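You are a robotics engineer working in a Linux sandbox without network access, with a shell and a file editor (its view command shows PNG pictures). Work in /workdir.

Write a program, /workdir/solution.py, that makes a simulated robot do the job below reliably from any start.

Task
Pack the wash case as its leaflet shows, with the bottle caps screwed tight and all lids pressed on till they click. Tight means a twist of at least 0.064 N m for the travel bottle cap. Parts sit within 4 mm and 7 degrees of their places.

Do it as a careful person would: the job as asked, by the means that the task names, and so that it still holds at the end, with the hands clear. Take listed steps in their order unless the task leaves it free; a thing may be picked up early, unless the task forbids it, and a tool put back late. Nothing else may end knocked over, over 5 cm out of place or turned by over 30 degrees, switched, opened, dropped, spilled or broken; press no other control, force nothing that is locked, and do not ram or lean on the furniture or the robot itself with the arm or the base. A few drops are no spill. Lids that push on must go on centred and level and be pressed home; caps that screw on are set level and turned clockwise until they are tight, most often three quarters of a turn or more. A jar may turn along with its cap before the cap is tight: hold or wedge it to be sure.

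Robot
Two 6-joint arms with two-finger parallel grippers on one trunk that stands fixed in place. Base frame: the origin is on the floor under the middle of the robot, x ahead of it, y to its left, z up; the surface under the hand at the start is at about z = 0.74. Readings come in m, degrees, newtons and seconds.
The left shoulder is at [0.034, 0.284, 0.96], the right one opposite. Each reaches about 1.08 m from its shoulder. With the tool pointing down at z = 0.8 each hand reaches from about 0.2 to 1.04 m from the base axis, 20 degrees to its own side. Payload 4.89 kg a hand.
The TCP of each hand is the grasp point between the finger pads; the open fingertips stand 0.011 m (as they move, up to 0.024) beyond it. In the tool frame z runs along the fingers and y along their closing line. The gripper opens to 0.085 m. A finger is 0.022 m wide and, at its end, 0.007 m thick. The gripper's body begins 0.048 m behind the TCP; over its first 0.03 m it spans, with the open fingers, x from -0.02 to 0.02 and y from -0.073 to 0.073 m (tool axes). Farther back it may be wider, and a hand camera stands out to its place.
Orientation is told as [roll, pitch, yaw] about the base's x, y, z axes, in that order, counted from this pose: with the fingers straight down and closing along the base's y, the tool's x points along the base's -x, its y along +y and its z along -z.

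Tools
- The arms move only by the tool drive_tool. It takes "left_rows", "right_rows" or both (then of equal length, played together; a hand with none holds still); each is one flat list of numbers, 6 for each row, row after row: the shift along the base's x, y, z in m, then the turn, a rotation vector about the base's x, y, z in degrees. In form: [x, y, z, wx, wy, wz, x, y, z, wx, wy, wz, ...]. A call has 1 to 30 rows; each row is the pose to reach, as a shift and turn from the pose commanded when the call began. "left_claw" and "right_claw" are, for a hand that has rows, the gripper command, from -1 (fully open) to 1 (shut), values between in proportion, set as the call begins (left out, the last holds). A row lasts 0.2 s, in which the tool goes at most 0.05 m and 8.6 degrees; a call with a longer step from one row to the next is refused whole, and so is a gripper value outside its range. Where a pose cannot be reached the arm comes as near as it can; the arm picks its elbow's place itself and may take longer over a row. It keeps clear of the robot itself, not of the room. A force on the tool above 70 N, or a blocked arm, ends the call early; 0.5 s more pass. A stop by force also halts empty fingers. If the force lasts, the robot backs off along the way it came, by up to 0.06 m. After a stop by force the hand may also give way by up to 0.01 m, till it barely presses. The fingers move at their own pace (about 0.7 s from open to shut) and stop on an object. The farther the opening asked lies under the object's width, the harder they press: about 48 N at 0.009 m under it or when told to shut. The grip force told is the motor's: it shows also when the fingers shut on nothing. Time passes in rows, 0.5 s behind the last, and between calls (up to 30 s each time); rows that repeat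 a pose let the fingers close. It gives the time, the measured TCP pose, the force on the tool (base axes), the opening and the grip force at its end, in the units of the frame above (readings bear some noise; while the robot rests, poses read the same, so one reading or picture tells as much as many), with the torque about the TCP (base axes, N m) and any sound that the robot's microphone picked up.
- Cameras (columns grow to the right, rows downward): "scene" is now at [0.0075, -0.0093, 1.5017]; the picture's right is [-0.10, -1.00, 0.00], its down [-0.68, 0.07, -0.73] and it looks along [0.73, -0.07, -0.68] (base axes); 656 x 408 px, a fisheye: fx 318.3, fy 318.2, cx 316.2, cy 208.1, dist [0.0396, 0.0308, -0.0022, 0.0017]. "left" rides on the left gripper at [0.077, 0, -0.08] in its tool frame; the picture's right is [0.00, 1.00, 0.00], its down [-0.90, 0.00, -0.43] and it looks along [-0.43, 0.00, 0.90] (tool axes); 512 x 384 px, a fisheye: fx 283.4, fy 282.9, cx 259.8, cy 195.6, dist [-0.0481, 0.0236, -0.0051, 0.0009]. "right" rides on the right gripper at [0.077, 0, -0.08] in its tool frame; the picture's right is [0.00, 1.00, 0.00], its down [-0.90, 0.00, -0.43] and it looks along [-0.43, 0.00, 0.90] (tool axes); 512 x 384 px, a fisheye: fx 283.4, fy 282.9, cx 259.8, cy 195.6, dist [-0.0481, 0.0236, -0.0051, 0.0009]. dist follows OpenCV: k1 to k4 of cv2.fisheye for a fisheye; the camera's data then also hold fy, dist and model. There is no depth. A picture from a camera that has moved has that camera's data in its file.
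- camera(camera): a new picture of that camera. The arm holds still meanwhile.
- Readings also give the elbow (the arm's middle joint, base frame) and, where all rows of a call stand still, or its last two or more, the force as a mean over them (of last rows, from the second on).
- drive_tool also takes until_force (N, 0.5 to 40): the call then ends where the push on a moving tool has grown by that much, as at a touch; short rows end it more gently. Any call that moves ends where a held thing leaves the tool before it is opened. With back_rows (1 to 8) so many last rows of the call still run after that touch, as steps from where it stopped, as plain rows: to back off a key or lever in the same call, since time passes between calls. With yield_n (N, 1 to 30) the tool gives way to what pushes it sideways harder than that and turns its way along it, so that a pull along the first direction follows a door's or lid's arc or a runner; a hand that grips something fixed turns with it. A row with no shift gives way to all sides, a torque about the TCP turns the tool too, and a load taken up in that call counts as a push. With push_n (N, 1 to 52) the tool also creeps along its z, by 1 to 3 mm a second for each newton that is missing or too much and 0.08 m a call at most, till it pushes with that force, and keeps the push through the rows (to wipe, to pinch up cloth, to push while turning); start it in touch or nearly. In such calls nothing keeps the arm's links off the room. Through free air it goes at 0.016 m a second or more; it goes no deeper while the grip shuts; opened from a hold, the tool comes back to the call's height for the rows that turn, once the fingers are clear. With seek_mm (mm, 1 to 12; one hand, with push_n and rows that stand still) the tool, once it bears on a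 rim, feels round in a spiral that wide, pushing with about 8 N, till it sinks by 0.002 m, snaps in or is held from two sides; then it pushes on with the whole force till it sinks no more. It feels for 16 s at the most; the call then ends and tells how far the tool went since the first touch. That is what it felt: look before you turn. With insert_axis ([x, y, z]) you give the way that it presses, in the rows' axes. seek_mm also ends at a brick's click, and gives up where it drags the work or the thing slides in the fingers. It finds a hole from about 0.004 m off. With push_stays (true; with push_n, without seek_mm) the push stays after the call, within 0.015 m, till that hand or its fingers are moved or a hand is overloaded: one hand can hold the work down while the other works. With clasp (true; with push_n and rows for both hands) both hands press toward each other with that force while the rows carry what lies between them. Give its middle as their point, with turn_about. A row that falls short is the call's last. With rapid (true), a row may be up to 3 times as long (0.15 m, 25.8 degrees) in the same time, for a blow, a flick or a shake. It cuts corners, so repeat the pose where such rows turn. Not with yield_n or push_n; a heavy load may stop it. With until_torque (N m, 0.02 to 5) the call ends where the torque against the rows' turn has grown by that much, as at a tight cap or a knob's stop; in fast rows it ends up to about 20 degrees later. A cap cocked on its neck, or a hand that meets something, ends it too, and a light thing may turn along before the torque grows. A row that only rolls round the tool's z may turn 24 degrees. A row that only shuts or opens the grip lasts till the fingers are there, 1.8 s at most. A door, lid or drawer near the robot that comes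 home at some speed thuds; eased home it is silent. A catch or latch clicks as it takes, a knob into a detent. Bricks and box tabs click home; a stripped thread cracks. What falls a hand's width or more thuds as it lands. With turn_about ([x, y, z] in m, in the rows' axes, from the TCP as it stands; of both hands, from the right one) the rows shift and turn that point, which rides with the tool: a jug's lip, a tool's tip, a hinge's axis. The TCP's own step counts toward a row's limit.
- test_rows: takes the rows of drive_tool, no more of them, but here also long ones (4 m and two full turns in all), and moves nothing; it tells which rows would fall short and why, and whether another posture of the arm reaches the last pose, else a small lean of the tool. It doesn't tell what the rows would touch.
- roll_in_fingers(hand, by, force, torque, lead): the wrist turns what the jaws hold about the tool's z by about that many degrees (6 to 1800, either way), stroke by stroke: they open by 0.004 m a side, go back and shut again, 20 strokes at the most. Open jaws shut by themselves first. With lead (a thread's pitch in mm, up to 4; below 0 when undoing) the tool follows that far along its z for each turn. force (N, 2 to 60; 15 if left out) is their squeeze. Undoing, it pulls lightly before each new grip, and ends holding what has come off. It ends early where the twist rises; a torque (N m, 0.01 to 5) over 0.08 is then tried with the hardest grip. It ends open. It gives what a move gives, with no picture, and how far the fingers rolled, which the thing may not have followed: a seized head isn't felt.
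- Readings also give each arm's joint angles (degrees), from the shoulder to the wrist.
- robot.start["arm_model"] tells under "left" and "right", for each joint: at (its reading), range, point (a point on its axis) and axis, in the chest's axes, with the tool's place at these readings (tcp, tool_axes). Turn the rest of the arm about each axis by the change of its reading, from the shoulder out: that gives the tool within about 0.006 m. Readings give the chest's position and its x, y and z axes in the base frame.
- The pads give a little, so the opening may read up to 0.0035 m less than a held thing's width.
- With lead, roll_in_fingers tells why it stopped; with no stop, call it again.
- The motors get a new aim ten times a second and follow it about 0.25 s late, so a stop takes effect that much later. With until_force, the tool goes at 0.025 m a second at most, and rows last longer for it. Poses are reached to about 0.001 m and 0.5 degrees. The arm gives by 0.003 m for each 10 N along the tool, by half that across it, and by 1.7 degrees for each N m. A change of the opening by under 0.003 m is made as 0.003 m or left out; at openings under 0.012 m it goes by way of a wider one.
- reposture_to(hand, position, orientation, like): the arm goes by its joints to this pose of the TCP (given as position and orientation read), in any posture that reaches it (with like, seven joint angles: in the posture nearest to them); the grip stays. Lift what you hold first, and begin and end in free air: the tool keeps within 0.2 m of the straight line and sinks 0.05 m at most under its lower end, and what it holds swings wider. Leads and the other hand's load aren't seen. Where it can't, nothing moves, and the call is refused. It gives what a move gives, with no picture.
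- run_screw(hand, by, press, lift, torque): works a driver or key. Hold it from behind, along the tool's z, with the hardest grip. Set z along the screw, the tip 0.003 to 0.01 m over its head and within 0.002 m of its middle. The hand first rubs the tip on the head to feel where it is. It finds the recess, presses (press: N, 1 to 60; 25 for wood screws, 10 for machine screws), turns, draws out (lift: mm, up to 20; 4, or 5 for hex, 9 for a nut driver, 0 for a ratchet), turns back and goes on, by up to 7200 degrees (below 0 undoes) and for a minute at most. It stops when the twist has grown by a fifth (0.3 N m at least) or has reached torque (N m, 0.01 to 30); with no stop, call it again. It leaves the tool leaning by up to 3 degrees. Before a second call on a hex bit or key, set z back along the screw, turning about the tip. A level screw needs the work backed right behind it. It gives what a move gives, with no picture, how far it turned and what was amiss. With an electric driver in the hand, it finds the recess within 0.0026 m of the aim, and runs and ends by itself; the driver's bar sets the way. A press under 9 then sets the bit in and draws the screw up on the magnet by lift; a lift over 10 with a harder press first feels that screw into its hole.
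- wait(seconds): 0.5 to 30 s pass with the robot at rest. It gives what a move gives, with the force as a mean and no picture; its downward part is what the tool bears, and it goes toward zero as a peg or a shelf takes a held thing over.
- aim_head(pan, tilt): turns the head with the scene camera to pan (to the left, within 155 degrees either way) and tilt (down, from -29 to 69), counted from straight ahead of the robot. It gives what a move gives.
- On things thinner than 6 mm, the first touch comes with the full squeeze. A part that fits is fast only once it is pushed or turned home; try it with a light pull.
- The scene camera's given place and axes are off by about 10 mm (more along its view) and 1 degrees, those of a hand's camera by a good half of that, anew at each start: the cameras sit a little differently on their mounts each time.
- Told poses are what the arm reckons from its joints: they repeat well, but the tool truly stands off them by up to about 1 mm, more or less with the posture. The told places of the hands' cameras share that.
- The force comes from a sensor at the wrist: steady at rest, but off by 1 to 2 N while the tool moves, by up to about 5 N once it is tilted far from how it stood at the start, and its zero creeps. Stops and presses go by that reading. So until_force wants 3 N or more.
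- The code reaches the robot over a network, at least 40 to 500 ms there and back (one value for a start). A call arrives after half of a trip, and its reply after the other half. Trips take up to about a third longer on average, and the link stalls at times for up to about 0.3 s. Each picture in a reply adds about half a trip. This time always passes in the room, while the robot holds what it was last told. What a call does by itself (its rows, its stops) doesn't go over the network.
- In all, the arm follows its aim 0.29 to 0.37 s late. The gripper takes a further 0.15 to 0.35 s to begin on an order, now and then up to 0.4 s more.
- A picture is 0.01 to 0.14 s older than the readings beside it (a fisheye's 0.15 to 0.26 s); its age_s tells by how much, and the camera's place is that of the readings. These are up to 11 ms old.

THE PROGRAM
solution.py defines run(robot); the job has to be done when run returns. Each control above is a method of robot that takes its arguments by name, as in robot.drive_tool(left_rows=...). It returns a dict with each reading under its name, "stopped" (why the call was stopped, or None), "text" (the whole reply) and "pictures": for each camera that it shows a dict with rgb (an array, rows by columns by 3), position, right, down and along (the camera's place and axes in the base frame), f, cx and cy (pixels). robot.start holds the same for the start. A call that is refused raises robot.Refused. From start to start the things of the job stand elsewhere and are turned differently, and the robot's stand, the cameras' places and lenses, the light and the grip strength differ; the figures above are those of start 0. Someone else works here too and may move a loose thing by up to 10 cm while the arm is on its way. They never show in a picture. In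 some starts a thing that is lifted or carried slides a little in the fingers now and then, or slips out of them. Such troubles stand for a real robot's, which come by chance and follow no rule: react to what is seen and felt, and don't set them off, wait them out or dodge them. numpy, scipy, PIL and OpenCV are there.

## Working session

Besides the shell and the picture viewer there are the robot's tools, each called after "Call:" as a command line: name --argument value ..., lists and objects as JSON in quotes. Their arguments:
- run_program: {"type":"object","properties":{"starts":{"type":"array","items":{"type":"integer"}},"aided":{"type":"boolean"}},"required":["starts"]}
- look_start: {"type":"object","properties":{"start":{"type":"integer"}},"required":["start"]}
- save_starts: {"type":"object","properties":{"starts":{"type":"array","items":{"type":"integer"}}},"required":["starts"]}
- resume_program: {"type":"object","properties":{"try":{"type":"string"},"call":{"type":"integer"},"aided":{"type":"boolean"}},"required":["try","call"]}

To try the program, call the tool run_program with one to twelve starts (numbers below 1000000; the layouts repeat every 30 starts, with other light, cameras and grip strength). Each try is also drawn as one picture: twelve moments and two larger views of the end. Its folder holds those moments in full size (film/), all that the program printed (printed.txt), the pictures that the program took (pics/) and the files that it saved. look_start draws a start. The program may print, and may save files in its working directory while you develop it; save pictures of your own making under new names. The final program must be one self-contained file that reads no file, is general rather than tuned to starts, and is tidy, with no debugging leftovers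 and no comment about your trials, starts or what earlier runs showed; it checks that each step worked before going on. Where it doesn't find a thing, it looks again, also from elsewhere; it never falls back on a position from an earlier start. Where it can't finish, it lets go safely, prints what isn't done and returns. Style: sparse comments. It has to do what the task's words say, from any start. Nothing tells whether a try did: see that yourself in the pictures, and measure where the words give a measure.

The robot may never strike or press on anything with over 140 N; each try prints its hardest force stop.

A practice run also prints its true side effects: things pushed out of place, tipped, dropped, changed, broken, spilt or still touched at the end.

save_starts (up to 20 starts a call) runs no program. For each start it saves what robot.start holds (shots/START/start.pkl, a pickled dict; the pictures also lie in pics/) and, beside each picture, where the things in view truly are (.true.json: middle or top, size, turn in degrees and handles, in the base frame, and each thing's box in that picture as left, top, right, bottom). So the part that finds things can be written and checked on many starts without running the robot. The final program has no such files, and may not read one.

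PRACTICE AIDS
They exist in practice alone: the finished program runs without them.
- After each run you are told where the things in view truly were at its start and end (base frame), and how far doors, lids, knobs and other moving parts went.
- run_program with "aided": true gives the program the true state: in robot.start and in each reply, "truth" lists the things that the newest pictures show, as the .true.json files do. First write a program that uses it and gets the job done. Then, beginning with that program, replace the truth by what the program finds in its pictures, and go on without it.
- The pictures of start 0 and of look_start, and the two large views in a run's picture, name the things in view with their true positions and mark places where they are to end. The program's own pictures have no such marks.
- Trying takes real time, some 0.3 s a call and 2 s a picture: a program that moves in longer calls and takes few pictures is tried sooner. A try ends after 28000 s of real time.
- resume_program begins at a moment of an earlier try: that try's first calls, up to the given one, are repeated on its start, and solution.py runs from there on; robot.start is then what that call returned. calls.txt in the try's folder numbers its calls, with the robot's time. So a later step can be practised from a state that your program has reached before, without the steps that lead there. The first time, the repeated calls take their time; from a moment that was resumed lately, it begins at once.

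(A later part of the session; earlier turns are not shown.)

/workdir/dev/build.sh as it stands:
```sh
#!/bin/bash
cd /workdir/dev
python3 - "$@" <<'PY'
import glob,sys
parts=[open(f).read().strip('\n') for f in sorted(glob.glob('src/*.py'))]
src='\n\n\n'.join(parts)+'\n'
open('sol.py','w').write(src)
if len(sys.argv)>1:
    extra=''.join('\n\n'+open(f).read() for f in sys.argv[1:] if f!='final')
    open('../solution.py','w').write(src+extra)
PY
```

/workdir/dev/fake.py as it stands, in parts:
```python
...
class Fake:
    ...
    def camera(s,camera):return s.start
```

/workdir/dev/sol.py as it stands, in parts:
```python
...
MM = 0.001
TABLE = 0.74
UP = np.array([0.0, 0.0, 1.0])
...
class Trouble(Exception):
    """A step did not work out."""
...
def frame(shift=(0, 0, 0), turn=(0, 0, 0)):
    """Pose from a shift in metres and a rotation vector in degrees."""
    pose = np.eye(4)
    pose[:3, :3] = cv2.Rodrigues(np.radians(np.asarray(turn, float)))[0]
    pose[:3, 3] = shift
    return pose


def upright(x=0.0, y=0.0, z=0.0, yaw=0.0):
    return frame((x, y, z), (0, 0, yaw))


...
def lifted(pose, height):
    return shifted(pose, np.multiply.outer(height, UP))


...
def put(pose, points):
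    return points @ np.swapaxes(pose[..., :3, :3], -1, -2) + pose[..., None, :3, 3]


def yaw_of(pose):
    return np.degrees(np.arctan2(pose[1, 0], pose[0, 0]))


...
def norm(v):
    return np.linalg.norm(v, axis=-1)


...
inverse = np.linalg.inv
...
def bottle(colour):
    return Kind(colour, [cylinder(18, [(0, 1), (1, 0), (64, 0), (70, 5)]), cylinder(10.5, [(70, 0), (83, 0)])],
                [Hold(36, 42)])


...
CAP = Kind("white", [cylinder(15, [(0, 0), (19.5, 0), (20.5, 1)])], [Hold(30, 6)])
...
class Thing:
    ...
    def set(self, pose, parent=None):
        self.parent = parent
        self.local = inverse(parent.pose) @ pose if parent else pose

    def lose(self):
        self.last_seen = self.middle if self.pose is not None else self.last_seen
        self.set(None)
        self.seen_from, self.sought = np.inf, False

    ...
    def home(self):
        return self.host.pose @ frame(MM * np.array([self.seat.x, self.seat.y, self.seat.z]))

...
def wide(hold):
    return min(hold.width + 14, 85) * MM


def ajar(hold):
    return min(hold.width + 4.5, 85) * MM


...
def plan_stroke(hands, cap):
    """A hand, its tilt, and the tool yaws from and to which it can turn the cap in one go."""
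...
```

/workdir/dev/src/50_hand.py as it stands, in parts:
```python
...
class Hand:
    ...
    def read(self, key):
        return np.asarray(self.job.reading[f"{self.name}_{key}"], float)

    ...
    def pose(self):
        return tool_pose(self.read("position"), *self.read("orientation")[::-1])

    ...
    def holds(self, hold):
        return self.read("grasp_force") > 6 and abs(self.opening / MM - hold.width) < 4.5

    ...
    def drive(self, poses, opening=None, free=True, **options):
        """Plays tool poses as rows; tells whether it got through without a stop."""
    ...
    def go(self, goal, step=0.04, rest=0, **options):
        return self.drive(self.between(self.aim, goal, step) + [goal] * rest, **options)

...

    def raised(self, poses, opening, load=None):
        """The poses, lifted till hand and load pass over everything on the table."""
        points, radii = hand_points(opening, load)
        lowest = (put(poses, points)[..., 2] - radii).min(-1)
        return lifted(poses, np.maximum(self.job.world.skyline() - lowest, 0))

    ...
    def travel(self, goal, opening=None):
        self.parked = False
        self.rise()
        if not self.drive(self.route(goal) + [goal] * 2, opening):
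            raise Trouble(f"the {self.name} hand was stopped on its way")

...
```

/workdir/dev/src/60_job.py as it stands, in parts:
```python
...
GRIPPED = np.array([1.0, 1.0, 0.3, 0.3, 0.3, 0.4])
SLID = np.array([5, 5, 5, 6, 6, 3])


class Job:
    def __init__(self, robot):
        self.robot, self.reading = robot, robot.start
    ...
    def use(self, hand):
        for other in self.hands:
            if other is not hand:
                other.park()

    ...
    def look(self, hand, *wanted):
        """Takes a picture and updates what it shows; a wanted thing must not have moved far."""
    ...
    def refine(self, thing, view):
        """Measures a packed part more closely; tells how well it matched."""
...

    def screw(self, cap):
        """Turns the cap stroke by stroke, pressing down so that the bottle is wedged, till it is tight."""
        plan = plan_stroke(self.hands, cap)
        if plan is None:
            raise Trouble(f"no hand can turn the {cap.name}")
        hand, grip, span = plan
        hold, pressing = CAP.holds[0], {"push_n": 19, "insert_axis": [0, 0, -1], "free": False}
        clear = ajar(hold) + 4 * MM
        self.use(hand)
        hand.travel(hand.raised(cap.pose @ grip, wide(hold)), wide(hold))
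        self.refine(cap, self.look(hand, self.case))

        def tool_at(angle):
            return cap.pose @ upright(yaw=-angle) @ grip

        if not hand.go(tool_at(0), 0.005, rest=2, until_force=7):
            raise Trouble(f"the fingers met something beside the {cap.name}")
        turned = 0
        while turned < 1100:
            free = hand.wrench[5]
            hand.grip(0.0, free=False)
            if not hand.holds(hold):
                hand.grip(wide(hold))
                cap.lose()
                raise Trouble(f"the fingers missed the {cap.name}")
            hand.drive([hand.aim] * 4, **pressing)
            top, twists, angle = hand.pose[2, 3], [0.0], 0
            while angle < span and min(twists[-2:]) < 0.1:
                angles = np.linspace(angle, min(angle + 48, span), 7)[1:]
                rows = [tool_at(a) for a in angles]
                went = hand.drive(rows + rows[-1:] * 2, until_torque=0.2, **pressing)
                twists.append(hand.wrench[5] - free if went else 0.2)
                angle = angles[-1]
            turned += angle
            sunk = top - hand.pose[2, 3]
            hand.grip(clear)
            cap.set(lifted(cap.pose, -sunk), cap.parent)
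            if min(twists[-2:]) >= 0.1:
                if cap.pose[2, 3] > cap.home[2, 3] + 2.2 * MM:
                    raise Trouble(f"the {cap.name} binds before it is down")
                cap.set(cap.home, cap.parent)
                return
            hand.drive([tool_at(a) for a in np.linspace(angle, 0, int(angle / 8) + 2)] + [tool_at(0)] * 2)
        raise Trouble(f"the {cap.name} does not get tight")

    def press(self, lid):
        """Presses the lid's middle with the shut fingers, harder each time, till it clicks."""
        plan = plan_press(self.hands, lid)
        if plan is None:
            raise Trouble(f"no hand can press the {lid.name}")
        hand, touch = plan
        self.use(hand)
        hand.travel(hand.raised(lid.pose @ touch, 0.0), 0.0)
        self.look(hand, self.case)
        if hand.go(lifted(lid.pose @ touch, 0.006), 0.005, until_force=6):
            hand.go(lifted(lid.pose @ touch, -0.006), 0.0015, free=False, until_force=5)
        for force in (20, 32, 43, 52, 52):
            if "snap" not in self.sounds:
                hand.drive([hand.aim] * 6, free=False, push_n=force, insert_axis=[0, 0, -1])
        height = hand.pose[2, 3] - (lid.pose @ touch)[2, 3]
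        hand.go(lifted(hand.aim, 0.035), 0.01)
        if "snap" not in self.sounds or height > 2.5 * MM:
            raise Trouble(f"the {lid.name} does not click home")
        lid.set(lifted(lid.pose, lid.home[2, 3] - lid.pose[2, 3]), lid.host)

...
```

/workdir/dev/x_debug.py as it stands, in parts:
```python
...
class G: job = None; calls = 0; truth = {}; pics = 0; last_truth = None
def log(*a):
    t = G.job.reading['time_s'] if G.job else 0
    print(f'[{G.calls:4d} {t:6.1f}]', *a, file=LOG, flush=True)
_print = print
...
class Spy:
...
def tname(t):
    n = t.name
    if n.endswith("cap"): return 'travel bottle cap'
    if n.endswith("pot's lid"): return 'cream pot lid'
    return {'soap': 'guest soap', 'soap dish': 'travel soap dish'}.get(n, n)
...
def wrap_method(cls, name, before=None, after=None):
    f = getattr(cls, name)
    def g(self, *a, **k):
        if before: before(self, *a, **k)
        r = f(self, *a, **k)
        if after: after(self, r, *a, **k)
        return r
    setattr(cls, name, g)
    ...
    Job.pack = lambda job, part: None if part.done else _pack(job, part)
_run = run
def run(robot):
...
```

```bash
cd /workdir; python3 - <<'EOF'
p='dev/src/60_job.py';s=open(p).read()
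a=s.index('    def screw(self, cap):');b=s.index('    def press(self, lid):')
s=s[:a]+'''    def screw(self, cap):
        """Turns the cap stroke by stroke, pressing down to wedge the bottle, till the twist stops it twice."""
        plan = plan_stroke(self.hands, cap)
        if plan is None:
            raise Trouble(f"no hand can turn the {cap.name}")
        hand, grip, span = plan
        hold = CAP.holds[0]
        self.use(hand)
        hand.travel(hand.raised(cap.pose @ grip, wide(hold)), wide(hold))
        self.refine(cap, self.look(hand, self.case))
        if not hand.go(cap.pose @ grip, 0.005, rest=2, until_force=7):
            raise Trouble(f"the fingers met something beside the {cap.name}")

        def turning(by):
            held = inverse(cap.pose) @ hand.aim
            return [cap.pose @ upright(yaw=-angle) @ held for angle in np.linspace(0, by, int(abs(by) / 8) + 2)[1:]]

        turned = stops = 0
        while turned < 1100:
            hand.grip(0.0, free=False)
            if not hand.holds(hold):
                hand.grip(wide(hold))
                cap.lose()
                raise Trouble(f"the fingers missed the {cap.name}")
            first, angle = hand.pose, 0
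            while angle < span - 15 and stops < 2:
                hand.push(WEDGING_PUSH)
                stops += not hand.push(WEDGING_PUSH, turning(span - angle), until_torque=TIGHT_TWIST)
                angle = (10 - yaw_of(hand.pose @ inverse(first))) % 360 - 10
            turned += angle
            hand.push(1)
            cap.set(lifted(cap.pose, hand.pose[2, 3] - first[2, 3]), cap.parent)
            hand.grip(ajar(hold) + 4 * MM)
            if stops == 2:
                if cap.pose[2, 3] > cap.home[2, 3] + 2.2 * MM:
                    raise Trouble(f"the {cap.name} binds before it is down")
                cap.set(cap.home, cap.parent)
                return
            hand.drive(turning(-angle))
            hand.go(cap.pose @ grip, rest=2)
        raise Trouble(f"the {cap.name} does not get tight")

'''+s[b:]
s=s.replace('''                hand.drive([hand.aim] * 6, free=False, push_n=force, insert_axis=[0, 0, -1])''','''                hand.push(force)''')
s=s.replace('''SLID = np.array([5, 5, 5, 6, 6, 3])
''','''SLID = np.array([5, 5, 5, 6, 6, 3])

# The twist at which a cap counts as tight, well above the 0.064 N m asked, and the push that holds its bottle.
TIGHT_TWIST, WEDGING_PUSH = 0.095, 20
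''')
open(p,'w').write(s)
p='dev/src/50_hand.py';s=open(p).read()
s=s.replace('''    def raised(self, poses''','''    def push(self, force, poses=None, **options):
        """Presses straight down; the arm is then told a deeper pose than `aim` till it is free again."""
        return self.drive(poses or [self.aim] * 6, free=False, push_n=force, insert_axis=[0, 0, -1], **options)

    def raised(self, poses''')
open(p,'w').write(s)
EOF
cat > dev/lg.sh <<'EOF'
#!/bin/bash
# lg.sh RUN FROM TO : compact log between call numbers
d=$(ls -d /workdir/runs/$1* | head -1)
awk -v a=$2 -v b=$3 '{n=substr($0,2,4)+0; if(n>=a&&n<=b)print}' $d/log.txt | grep -v 'picture \|== find' | sed 's/stopped in row \([0-9]*\) ([a-z]* hand): \(.\{22\}\).*/STOP\1 \2/; s/push_n=/P/; s/t_claw=/c/; s/_force=/uf/; s/torque=/ut/; s/  */ /g; s/\[ /[/g; s/ \]/]/g; s/^\[\([0-9]*\) [0-9.]*\]/\1/' | grep -v "${4:-zzzz}" | cut -c1-200
EOF
chmod +x dev/lg.sh; echo '{"resume":"/workdir/runs/017_start0/state83.pkl"}' > dev/cfg.json; dev/build.sh x_debug.py
```

```text
(no output)
```

Call:
resume_program --try "runs/017_start0" --call 83 --aided true

```text
start 0: the program ran to its end; ended at 829 s after 337 calls; force stops 0; side effects: none; picture: runs/019_start0/film.png
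truly, at the start (base frame, m): wash case middle [0.785, -0.006, 0.757], turned -90.0 degrees; shampoo bottle middle [0.778, 0.37, 0.781], turned 18.0 degrees; shower gel bottle middle [0.663, 0.305, 0.781], turned 177.0 degrees; conditioner bottle middle [0.791, 0.211, 0.781], turned -25.0 degrees; day cream pot middle [0.904, -0.062, 0.754], turned 149.0 degrees; night cream pot middle [0.629, 0.149, 0.754], turned 4.0 degrees; toothbrush tube middle [0.881, 0.166, 0.789], turned 10.0 degrees; travel soap dish middle [0.648, -0.125, 0.749], turned -36.0 degrees; guest soap middle [0.759, -0.184, 0.752], turned -28.0 degrees; travel bottle cap middle [0.87, 0.24, 0.75], turned 54.0 degrees; travel bottle cap middle [0.677, 0.41, 0.75], turned -146.0 degrees; travel bottle cap middle [0.966, 0.27, 0.75], turned -97.0 degrees; cream pot lid middle [0.651, -0.002, 0.748], turned 0.0 degrees; cream pot lid middle [0.735, 0.291, 0.748], turned -94.0 degrees; soap dish lid middle [0.641, -0.458, 0.751], turned 145.0 degrees; wash case lid middle [0.831, -0.367, 0.797], turned 104.0 degrees
truly, at the end (base frame, m): wash case middle [0.786, -0.007, 0.757], turned -90.0 degrees; shampoo bottle middle [0.818, 0.067, 0.789], turned -37.0 degrees; shower gel bottle middle [0.819, 0.015, 0.789], turned 83.0 degrees; conditioner bottle middle [0.819, -0.037, 0.789], turned 54.0 degrees; day cream pot middle [0.755, 0.068, 0.779], turned -71.0 degrees; night cream pot middle [0.755, 0.013, 0.779], turned 54.0 degrees; toothbrush tube middle [0.817, -0.085, 0.794], turned 51.0 degrees; travel soap dish middle [0.755, -0.06, 0.775], turned -90.0 degrees; guest soap middle [0.755, -0.06, 0.783], turned 91.0 degrees; travel bottle cap middle [0.819, -0.037, 0.828], turned -67.0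 degrees; travel bottle cap middle [0.818, 0.067, 0.828], turned -140.0 degrees; travel bottle cap middle [0.819, 0.015, 0.828], turned -152.0 degrees; cream pot lid middle [0.755, 0.013, 0.795], turned -170.0 degrees; cream pot lid middle [0.755, 0.068, 0.795], turned 56.0 degrees; soap dish lid middle [0.755, -0.06, 0.789], turned 90.0 degrees; wash case lid middle [0.786, -0.007, 0.821], turned -90.0 degrees
[420] The wash case is packed and shut.
time 828.7 calls 420 cpu 10
```

View /workdir/runs/019_start0/film.png

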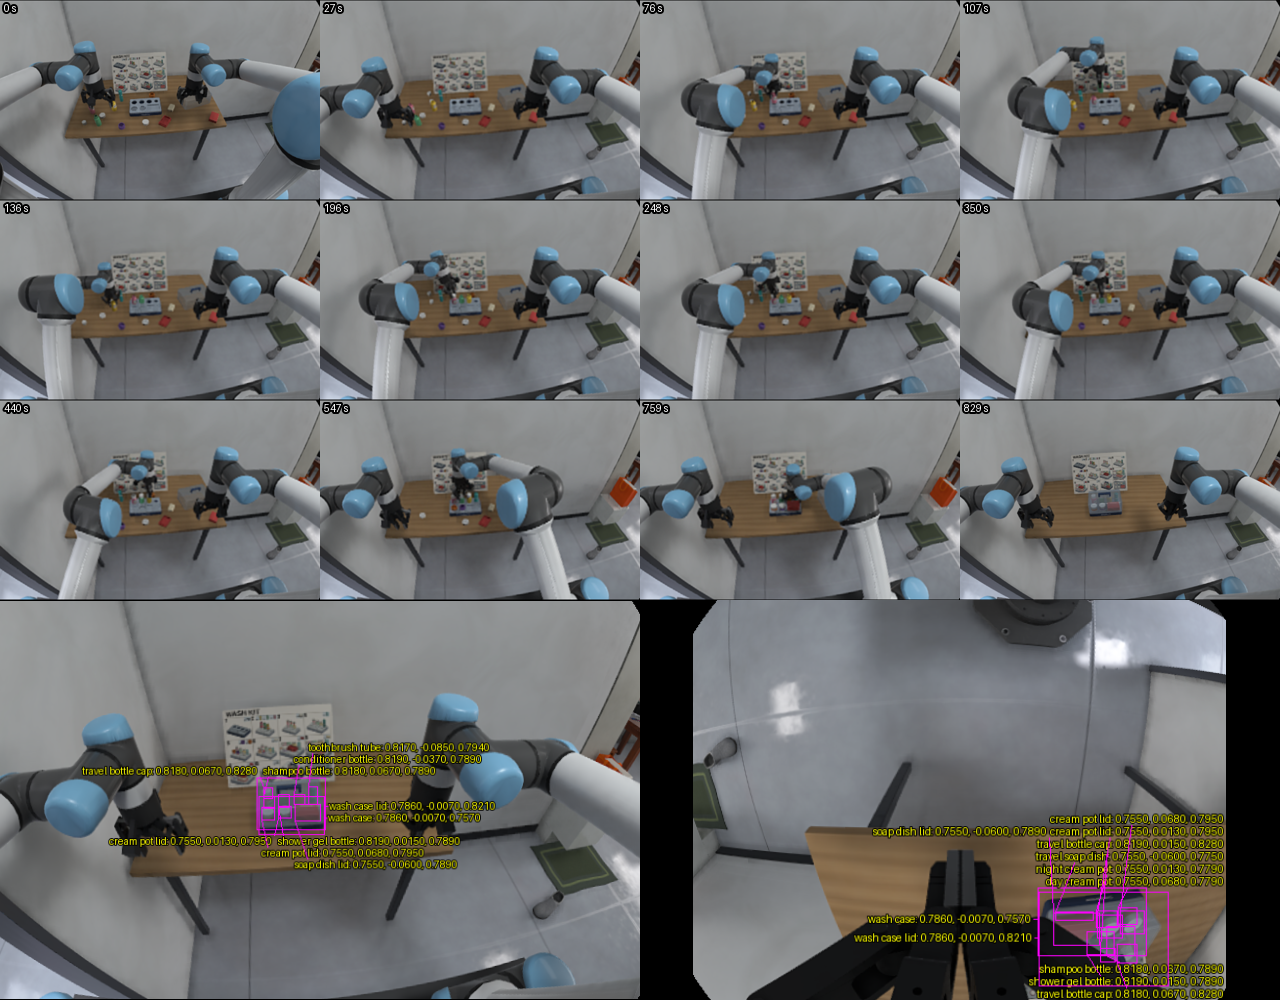

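```bash
cd /workdir; dev/lg.sh 019 106 135 'fit\|errs'; dev/lg.sh 019 395 420 | cut -c1-170
```

```text
107 l n10 d[-0.11 0.22 -37.23] w[0.08 0.02 -0.18] uf7 -> p [817.2 68.3 852.3] o [0.2 0.2 149.5] F [0.4 0.2 -0.2] T [-0.04, 0.04, -0.03] g44.0/0 
108 l n5 d[0. 0. 0.] w[0. 0. 0.] c1 -> p [817.2 68.6 852.4] o [0. 0.2 149.6] F [0. 0.2 -0.5] T [-0.03, -0.02, -0.03] g30.0/48 
109 l n6 d[0. 0. 0.] w[0. 0. 0.] P20 -> p [818. 67.6 851.7] o [-0.1 0.6 149.5] F [-2.1 0. 19.] T [-0.06, 0.07, -0.02] g30.0/48 
110 l n21 d[-0.13 -0.05 0.] w[0. -0. -165.] P20 ut0.095 -> p [817.9 67.4 850.2] o [-0.2 -0.3 -15.6] F [-2.5 0. 20.4] T [-0.02, 0.05, 0.0] g30.0/48 
111 l n21 d[0.12 0.08 0.] w[-0. 0. -165.] P20 ut0.095 -> p [818. 67.4 848.5] o [0.3 0.2 179.7] F [-2.3 -0.5 18.8] T [-0.04, 0.01, 0.0] g30.0/49 
112 l n6 d[0. 0. 0.] w[0. 0. 0.] P1 -> p [817.6 67.7 848.9] o [0.1 -0.2 179.7] F [-0.3 -0.9 3.1] T [-0.01, -0.04, -0.02] g30.0/48 
113 l n5 d[0. 0. 0.] w[0. 0. 0.] c0.0941 -> p [817.6 67.8 848.7] o [0.1 -0.2 179.7] F [-0.2 -0.4 0.3] T [0.03, -0.05, -0.02] g38.9/0 
114 l n21 d[-1.13 1.05 0.] w[-0. -0. 164.95] -> p [816.7 69.1 848.6] o [0. 0. -15.5] F [-0.8 -0.4 0.2] T [0.05, -0.15, -0.02] g38.9/0 
115 l n21 d[0.82 -1.31 0.] w[0. 0. 164.95] -> p [816.9 67.7 848.5] o [0. -0.1 149.5] F [0.3 0.3 0.] T [-0.06, 0.01, -0.01] g38.9/0 
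116 l n3 d[-0.21 0.66 0.57] w[-0.03 -0.18 -0.12] -> p [817. 68.9 849.5] o [0. -0.1 149.4] F [0.8 0. 0.3] T [-0.01, 0.08, 0.0] g38.9/0 
117 l n5 d[0. 0. 0.] w[0. 0. 0.] c1 -> p [816.9 68.9 849.6] o [-0.2 0.4 149.4] F [0.3 -0.3 0.2] T [0.04, 0.02, -0.02] g30.0/48 
118 l n6 d[0. 0. 0.] w[0. 0. 0.] P20 -> p [817.5 67.7 848.6] o [-0.1 0.6 149.3] F [-1.6 -0.7 20.8] T [0.0, 0.0, -0.04] g29.7/48 
119 l n21 d[0.03 -0.39 0.] w[0. 0. -165.] P20 ut0.095 -> p [817.5 67.4 847.1] o [-0.2 -0.3 -15.9] F [-1.3 -0.4 19.2] T [-0.01, 0.05, -0.04] g29.7/48 
120 l n21 d[-0.13 0.36 0.] w[-0. -0. -165.] P20 ut0.095 -> p [817.4 67.8 846.8] o [0.1 -0.5 -58.5] F [-0.4 -0.3 1.5] T [0.06, -0.04, -0.02] g29.7/48 STOP7 the torque grew by the
121 l n6 d[0. 0. 0.] w[0. 0. 0.] P20 -> p [817.8 67.2 846.6] o [0.2 -0.6 -58.5] F [-3.5 0.3 19.9] T [0.05, 0.15, 0.0] g29.7/48 
122 l n16 d[-1.04 0.32 0.] w[0. -0. -122.1] P20 ut0.095 -> p [817.8 67.2 846.3] o [0.2 -0.9 -62.2] F [-0.6 -0.3 1.8] T [0.03, -0.04, -0.02] g29.1/48 STOP3 the torque grew by the
123 l n6 d[0. 0. 0.] w[0. 0. 0.] P1 -> p [817.8 67.2 846.4] o [0.2 -0.9 -62.2] F [-0.3 -0.4 0.4] T [0.03, -0.01, -0.01] g29.1/47 
124 l n5 d[0. 0. 0.] w[0. 0. 0.] c0.0941 -> p [818.9 67.1 846.3] o [0.2 -0.9 -62.2] F [0.1 0. 0.2] T [-0.01, -0.01, -0.01] g38.4/0 
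124 ######## pack shower gel bottle's cap cpu 1
124 == pick shower gel bottle's cap left Hold(width=30, tips=6, yaw=0.0, aside=0.0, cost=0.0) angles [110. 12. 0.] cost 1.1
125 l n3 d[0. 0. 44.81] w[-0. -0. 0.] -> p [818.1 67.3 890.9] o [0.2 -0.9 -62.2] F [0.2 -0.8 0.3] T [0.12, 0.02, -0.02] g38.4/0 
126 l n22 d[140.31 194.88 1.53] w[-6.39 16.68 163.7] c-0.0353 -> p [958.6 262.2 893.] o [0. 11.5 102.4] F [-0.7 -0.5 -0.4] T [0.03, -0.1, 0.01] g44.5/0 
127 l n3 d[6.38 8.86 -0.69] w[-0.54 -0.16 7.48] c-0.0353 -> p [965.3 271.4 891.7] o [-0.1 12.2 109.7] F [-0.4 0. 0.1] T [-0.01, -0.06, 0.01] g44.5/0 
129 l n1 d[-0.53 0.28 0.06] w[0.05 0.05 0.04] -> p [964.5 271.2 891.5] o [-0.1 12.2 109.7] F [0. -0.1 0.3] T [0.01, -0.01, 0.0] g44.5/0 
130 l n27 d[-0.02 0.05 -120.29] w[0.05 0.05 0.04] uf7 -> p [964.6 271.6 771.5] o [-0.1 12.1 109.7] F [-0.2 -0.1 0.3] T [0.0, -0.02, 0.02] g44.5/0 
131 l n5 d[0. 0. 0.] w[0. 0. 0.] c0.482 -> p [964.6 271.6 771.5] o [-0.1 12.1 109.7] F [0. 0. 0.2] T [0.0, 0.01, 0.02] g30.0/33 
132 l n9 d[0. 0. 128.01] w[0. 0. 0.] -> p [964.4 272. 899.8] o [0.2 12. 109.8] F [0.3 -0.1 0.2] T [0.0, 0.06, 0.0] g30.0/33 
133 == place left
134 l n22 d[-177.73 -178.01 -0.17] w[-0.15 -0.04 -166.88] -> p [787.4 93. 898.9] o [-0.3 11.9 -57.3] F [0.2 0.1 -0.2] T [-0.01, -0.01, -0.03] g30.0/33 
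135 l n13 d[20.06 -95.13 -0.07] w[0.01 0.04 -63.59] -> p [807. -1.2 899.1] o [-0.1 12. -120.5] F [0.5 -0.1 -0.2] T [0.0, 0.04, 0.01] g30.0/33 
395 r n1 d[1.16 -1.29 -0.09] w[0.04 0.07 0.1] -> p [831.7 -368.2 892.2] o [-0.2 0.2 103.3] F [-0.8 -0.2 0.2] T [0.03, -0.12, -0.01] g28.0/0 
396 r n9 d[0.16 0.05 -33.51] w[0.04 0.07 0.08] uf7 -> p [831.9 -368.5 858.2] o [-0.2 0.2 103.3] F [-0.2 -0.2 0.6] T [0.02, -0.02, 0.02] g28.0/0 
397 r n5 d[0. 0. 0.] w[0. 0. 0.] c1 -> p [831.9 -368.5 858.2] o [0.2 0. 103.8] F [-0.9 0.5 1.1] T [-0.18, -0.09, -0.05] g13.7/48 
398 r n9 d[0. 0. 127.8] w[0. 0. 0.] -> p [832.3 -368.2 986.5] o [0.2 0. 103.8] F [-0.2 0.4 -1.2] T [-0.06, -0.02, 0.0] g13.7/48 
399 fit wash case lid give1.0 40/44=0.82 move [0.23 -0.2 0.19] [0.11 0.04 0.16]
399 fit wash case lid give5 40/41=0.87 move [1.55 -3.84 2.1] [-1.42 -0.53 0.13]
399 errs wash case:[0.1 0.32 0. -0.23] wash case lid:[0.41 -1.17 0.49 -0.28]
399 == place right
400 r n21 d[-40.22 316.93 -0.23] w[0.18 0.17 -169.51] -> p [791.6 -51.1 985.7] o [0.3 -0.1 -65.7] F [-0.1 0.7 -1.3] T [-0.09, 0.0, 0.02] g13.7/47 
401 r n5 d[-5.75 45.28 -0.04] w[0.01 -0.02 -24.22] -> p [786.1 -5.7 985.7] o [0.2 0. -90.3] F [0.1 0.5 -2.1] T [-0.08, 0.03, 0.01] g13.7/48 
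402 fit wash case lid give1.0 42/43=0.88 move [0.55 -0.06 0.16] [-0.04 0.08 -0.19]
402 fit wash case lid give5 43/43=0.90 move [0.83 3.77 1.89] [1.63 -0.04 -0.2]
402 errs wash case:[0.1 0.32 0. -0.23] wash case lid:[0.62 2.28 0.85 -0.57]
403 r n1 d[-0.69 0.05 -0.07] w[0.08 -0.08 0.24] -> p [786.1 -5.3 986.3] o [0.2 0. -89.8] F [-0.3 0.9 -2.] T [-0.13, -0.04, 0.02] g13.7/48 
404 r n8 d[-0.18 -0.16 -70.14] w[0.05 -0.02 -0.05] -> p [785.5 -5.2 915.9] o [0.2 0. -89.8] F [0.1 0.7 -1.2] T [-0.1, -0.01, 0.01] g13.7/48 
405 fit wash case lid give1.0 40/41=0.87 move [-0.12 -0.28 0.19] [-0.02 -0.02 -0.05]
405 fit wash case lid give5 41/41=0.89 move [0.08 3.82 2.09] [1.75 -0.11 0.01]
405 errs wash case:[0.1 0.32 0. -0.23] wash case lid:[-0.12 2.53 0.24 -0.12]
406 r n7 d[0.16 0.04 -20.2] w[0.07 -0. 0.] uf6 -> p [785.6 -5.8 896.2] o [0.3 0.5 -89.8] F [-0.7 0.4 -1.7] T [-0.05, -0.09, -0.01] g13.7/48 
407 r n2 d[0.02 0.06 -1.66] w[-0.09 0.01 -0.03] -> p [785.5 -6. 894.4] o [0.3 0.5 -89.8] F [-0.3 0.1 -1.1] T [0.0, -0.02, 0.01] g13.7/48 
408 r n8 d[0.05 0.12 -6.07] w[-0.09 0.01 -0.03] -> p [785.7 -5.7 888.1] o [0.2 0.2 -89.9] F [-0.6 1.4 -1.5] T [-0.05, -0.08, -0.03] g13.7/48 
409 r n7 d[0. 0. -9.] w[0. 0. 0.] uf5 -> p [785.7 -5.4 883.7] o [0.2 0. -89.8] F [-0.5 0.9 1.1] T [-0.14, -0.04, 0.03] g13.7/48 STOP6 the force on the tool 
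410 r n5 d[0. 0. 0.] w[0. 0. 0.] c0.576 -> p [785.7 -5.4 883.8] o [0.3 0. -89.8] F [-0.1 0.5 0.3] T [-0.08, -0.01, 0.02] g17.9/0 
411 r n4 d[0. 0. 33.78] w[0. 0. 0.] -> p [785.6 -5.4 917.2] o [0.2 0. -89.8] F [0.2 0.5 -0.5] T [-0.07, 0.04, -0.01] g17.9/0 
412 errs wash case:[0.1 1.32 0. -0.23]
412 fit wash case lid give0.7 90/90=0.95 move [0.06 -0.01 0.] [0. 0. 0.17]
412 == press wash case lid
413 r n4 d[0.49 -0.29 -0.16] w[-0. 0.2 -0.26] c1 -> p [785.7 -6.4 917.2] o [0.2 0. -90.3] F [0.3 0.8 0.2] T [-0.1, 0.05, -0.01] g0.0/38 
414 errs wash case:[0.1 1.32 0. -0.23]
415 r n2 d[0.14 0.21 -7.99] w[0. 0.06 0.07] uf6 -> p [786.9 -6. 909.3] o [0.3 0. -90.3] F [0.2 0.7 0.5] T [-0.09, 0.04, 0.01] g0.0/39 
416 r n9 d[-0.22 0.09 -12.02] w[0. 0.09 0.07] uf5 -> p [786.5 -5.8 903.7] o [0.2 0. -90.3] F [-0.8 0.2 1.] T [-0.08, -0.07, 0.01] g0.0/39 STOP8 the force on the tool 
417 r n6 d[0. 0. 0.] w[0. 0. 0.] P20 -> p [786.5 -5.6 903.4] o [0.3 0.1 -90.3] F [-1.2 -0.8 19.4] T [-0.21, 0.03, 0.02] g0.0/38 
418 r n6 d[0. 0. 0.] w[0. 0. 0.] P32 -> p [786.3 -5.7 902.3] o [0.3 0.1 -90.3] F [-6.1 -2.4 32.1] T [-0.25, 0.11, 0.01] g0.0/38 heard: snap
419 r n4 d[0. 0. 35.] w[0. 0. -0.] -> p [785.9 -5.8 919.] o [-0.1 0.1 -90.3] F [-0.2 -0.1 0.1] T [-0.01, -0.01, -0.01] g0.0/38 
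419 == finish
420 r n14 d[-365.9 -264.2 111.] w[-0. -0.16 90.3] -> p [419.7 -269.8 1030.1] o [0.3 -0.2 0.3] F [-0.1 0.4 0.2] T [-0.04, 0.0, -0.02] g0.0/38 
420 PRINT The wash case is packed and shut.
```

```bash
cd /workdir; python3 - <<'EOF'
p='dev/x_debug.py';s=open(p).read()
a=s.index('_run = run')
s=s[:a]+'''G.rel = {}
def cap_rel(truth, name):
    b = [u for u in truth if u['name'] == name]; caps = [u for u in truth if u['name'] == 'travel bottle cap']
    if not b or not caps: return None
    c = min(caps, key=lambda u: norm(np.array(u['centre'][:2]) - b[0]['centre'][:2]))
    return c['yaw'] - b[0]['yaw'] if norm(np.array(c['centre'][:2]) - b[0]['centre'][:2]) < 0.01 else None
def before_screw(job, cap):
    if G.last_truth: G.rel[cap.host.name] = cap_rel(G.last_truth, cap.host.name)
wrap_method(Job, 'screw', before=before_screw)
def verdict(robot):
    truth = robot.camera(camera='scene').get('truth')
    if not truth: return ''
    pickle.dump(truth, open('end_truth.pkl', 'wb'))
    c = [u for u in truth if u['name'] == 'wash case']
    if not c: return 'case unseen'
    poses = {'wash case': upright(*c[0]['centre'][:2], TABLE, c[0]['yaw'])}; bad = []
    for t in G.job.parts:
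        poses[t.name] = poses[t.host.name] @ frame(MM * np.array([t.seat.x, t.seat.y, t.seat.z]))
        want = put(poses[t.name], UP[None] * t.kind.height / 2)[0]
        T = [u for u in truth if u['name'] == tname(t)]
        if not T: bad.append(t.name + ':unseen'); continue
        e = min(((np.array(u['centre']) - want) * 1e3 for u in T), key=norm)
        if norm(e[:2]) > 2.8 or abs(e[2]) > 0.75: bad.append(f'{t.name}:{np.round(e, 1)}')
    caps = [None if r is None or cap_rel(truth, n) is None else int((r - cap_rel(truth, n)) % 360 + 360) for n, r in G.rel.items()]
    return f"VERDICT {'BAD ' + ' '.join(bad[:4]) if bad else 'ok'} caps {caps}"
_run = run
def run(robot):
    try: _run(Spy(robot))
    except Exception:
        log(traceback.format_exc()); raise
    v = verdict(robot); log(v)
    _print('time', G.job.reading['time_s'], 'calls', G.calls, 'cpu', round(time.process_time()), v)
'''
open(p,'w').write(s)
EOF
echo '{}' > dev/cfg.json; dev/build.sh x_debug.py
```

```text
(no output)
```

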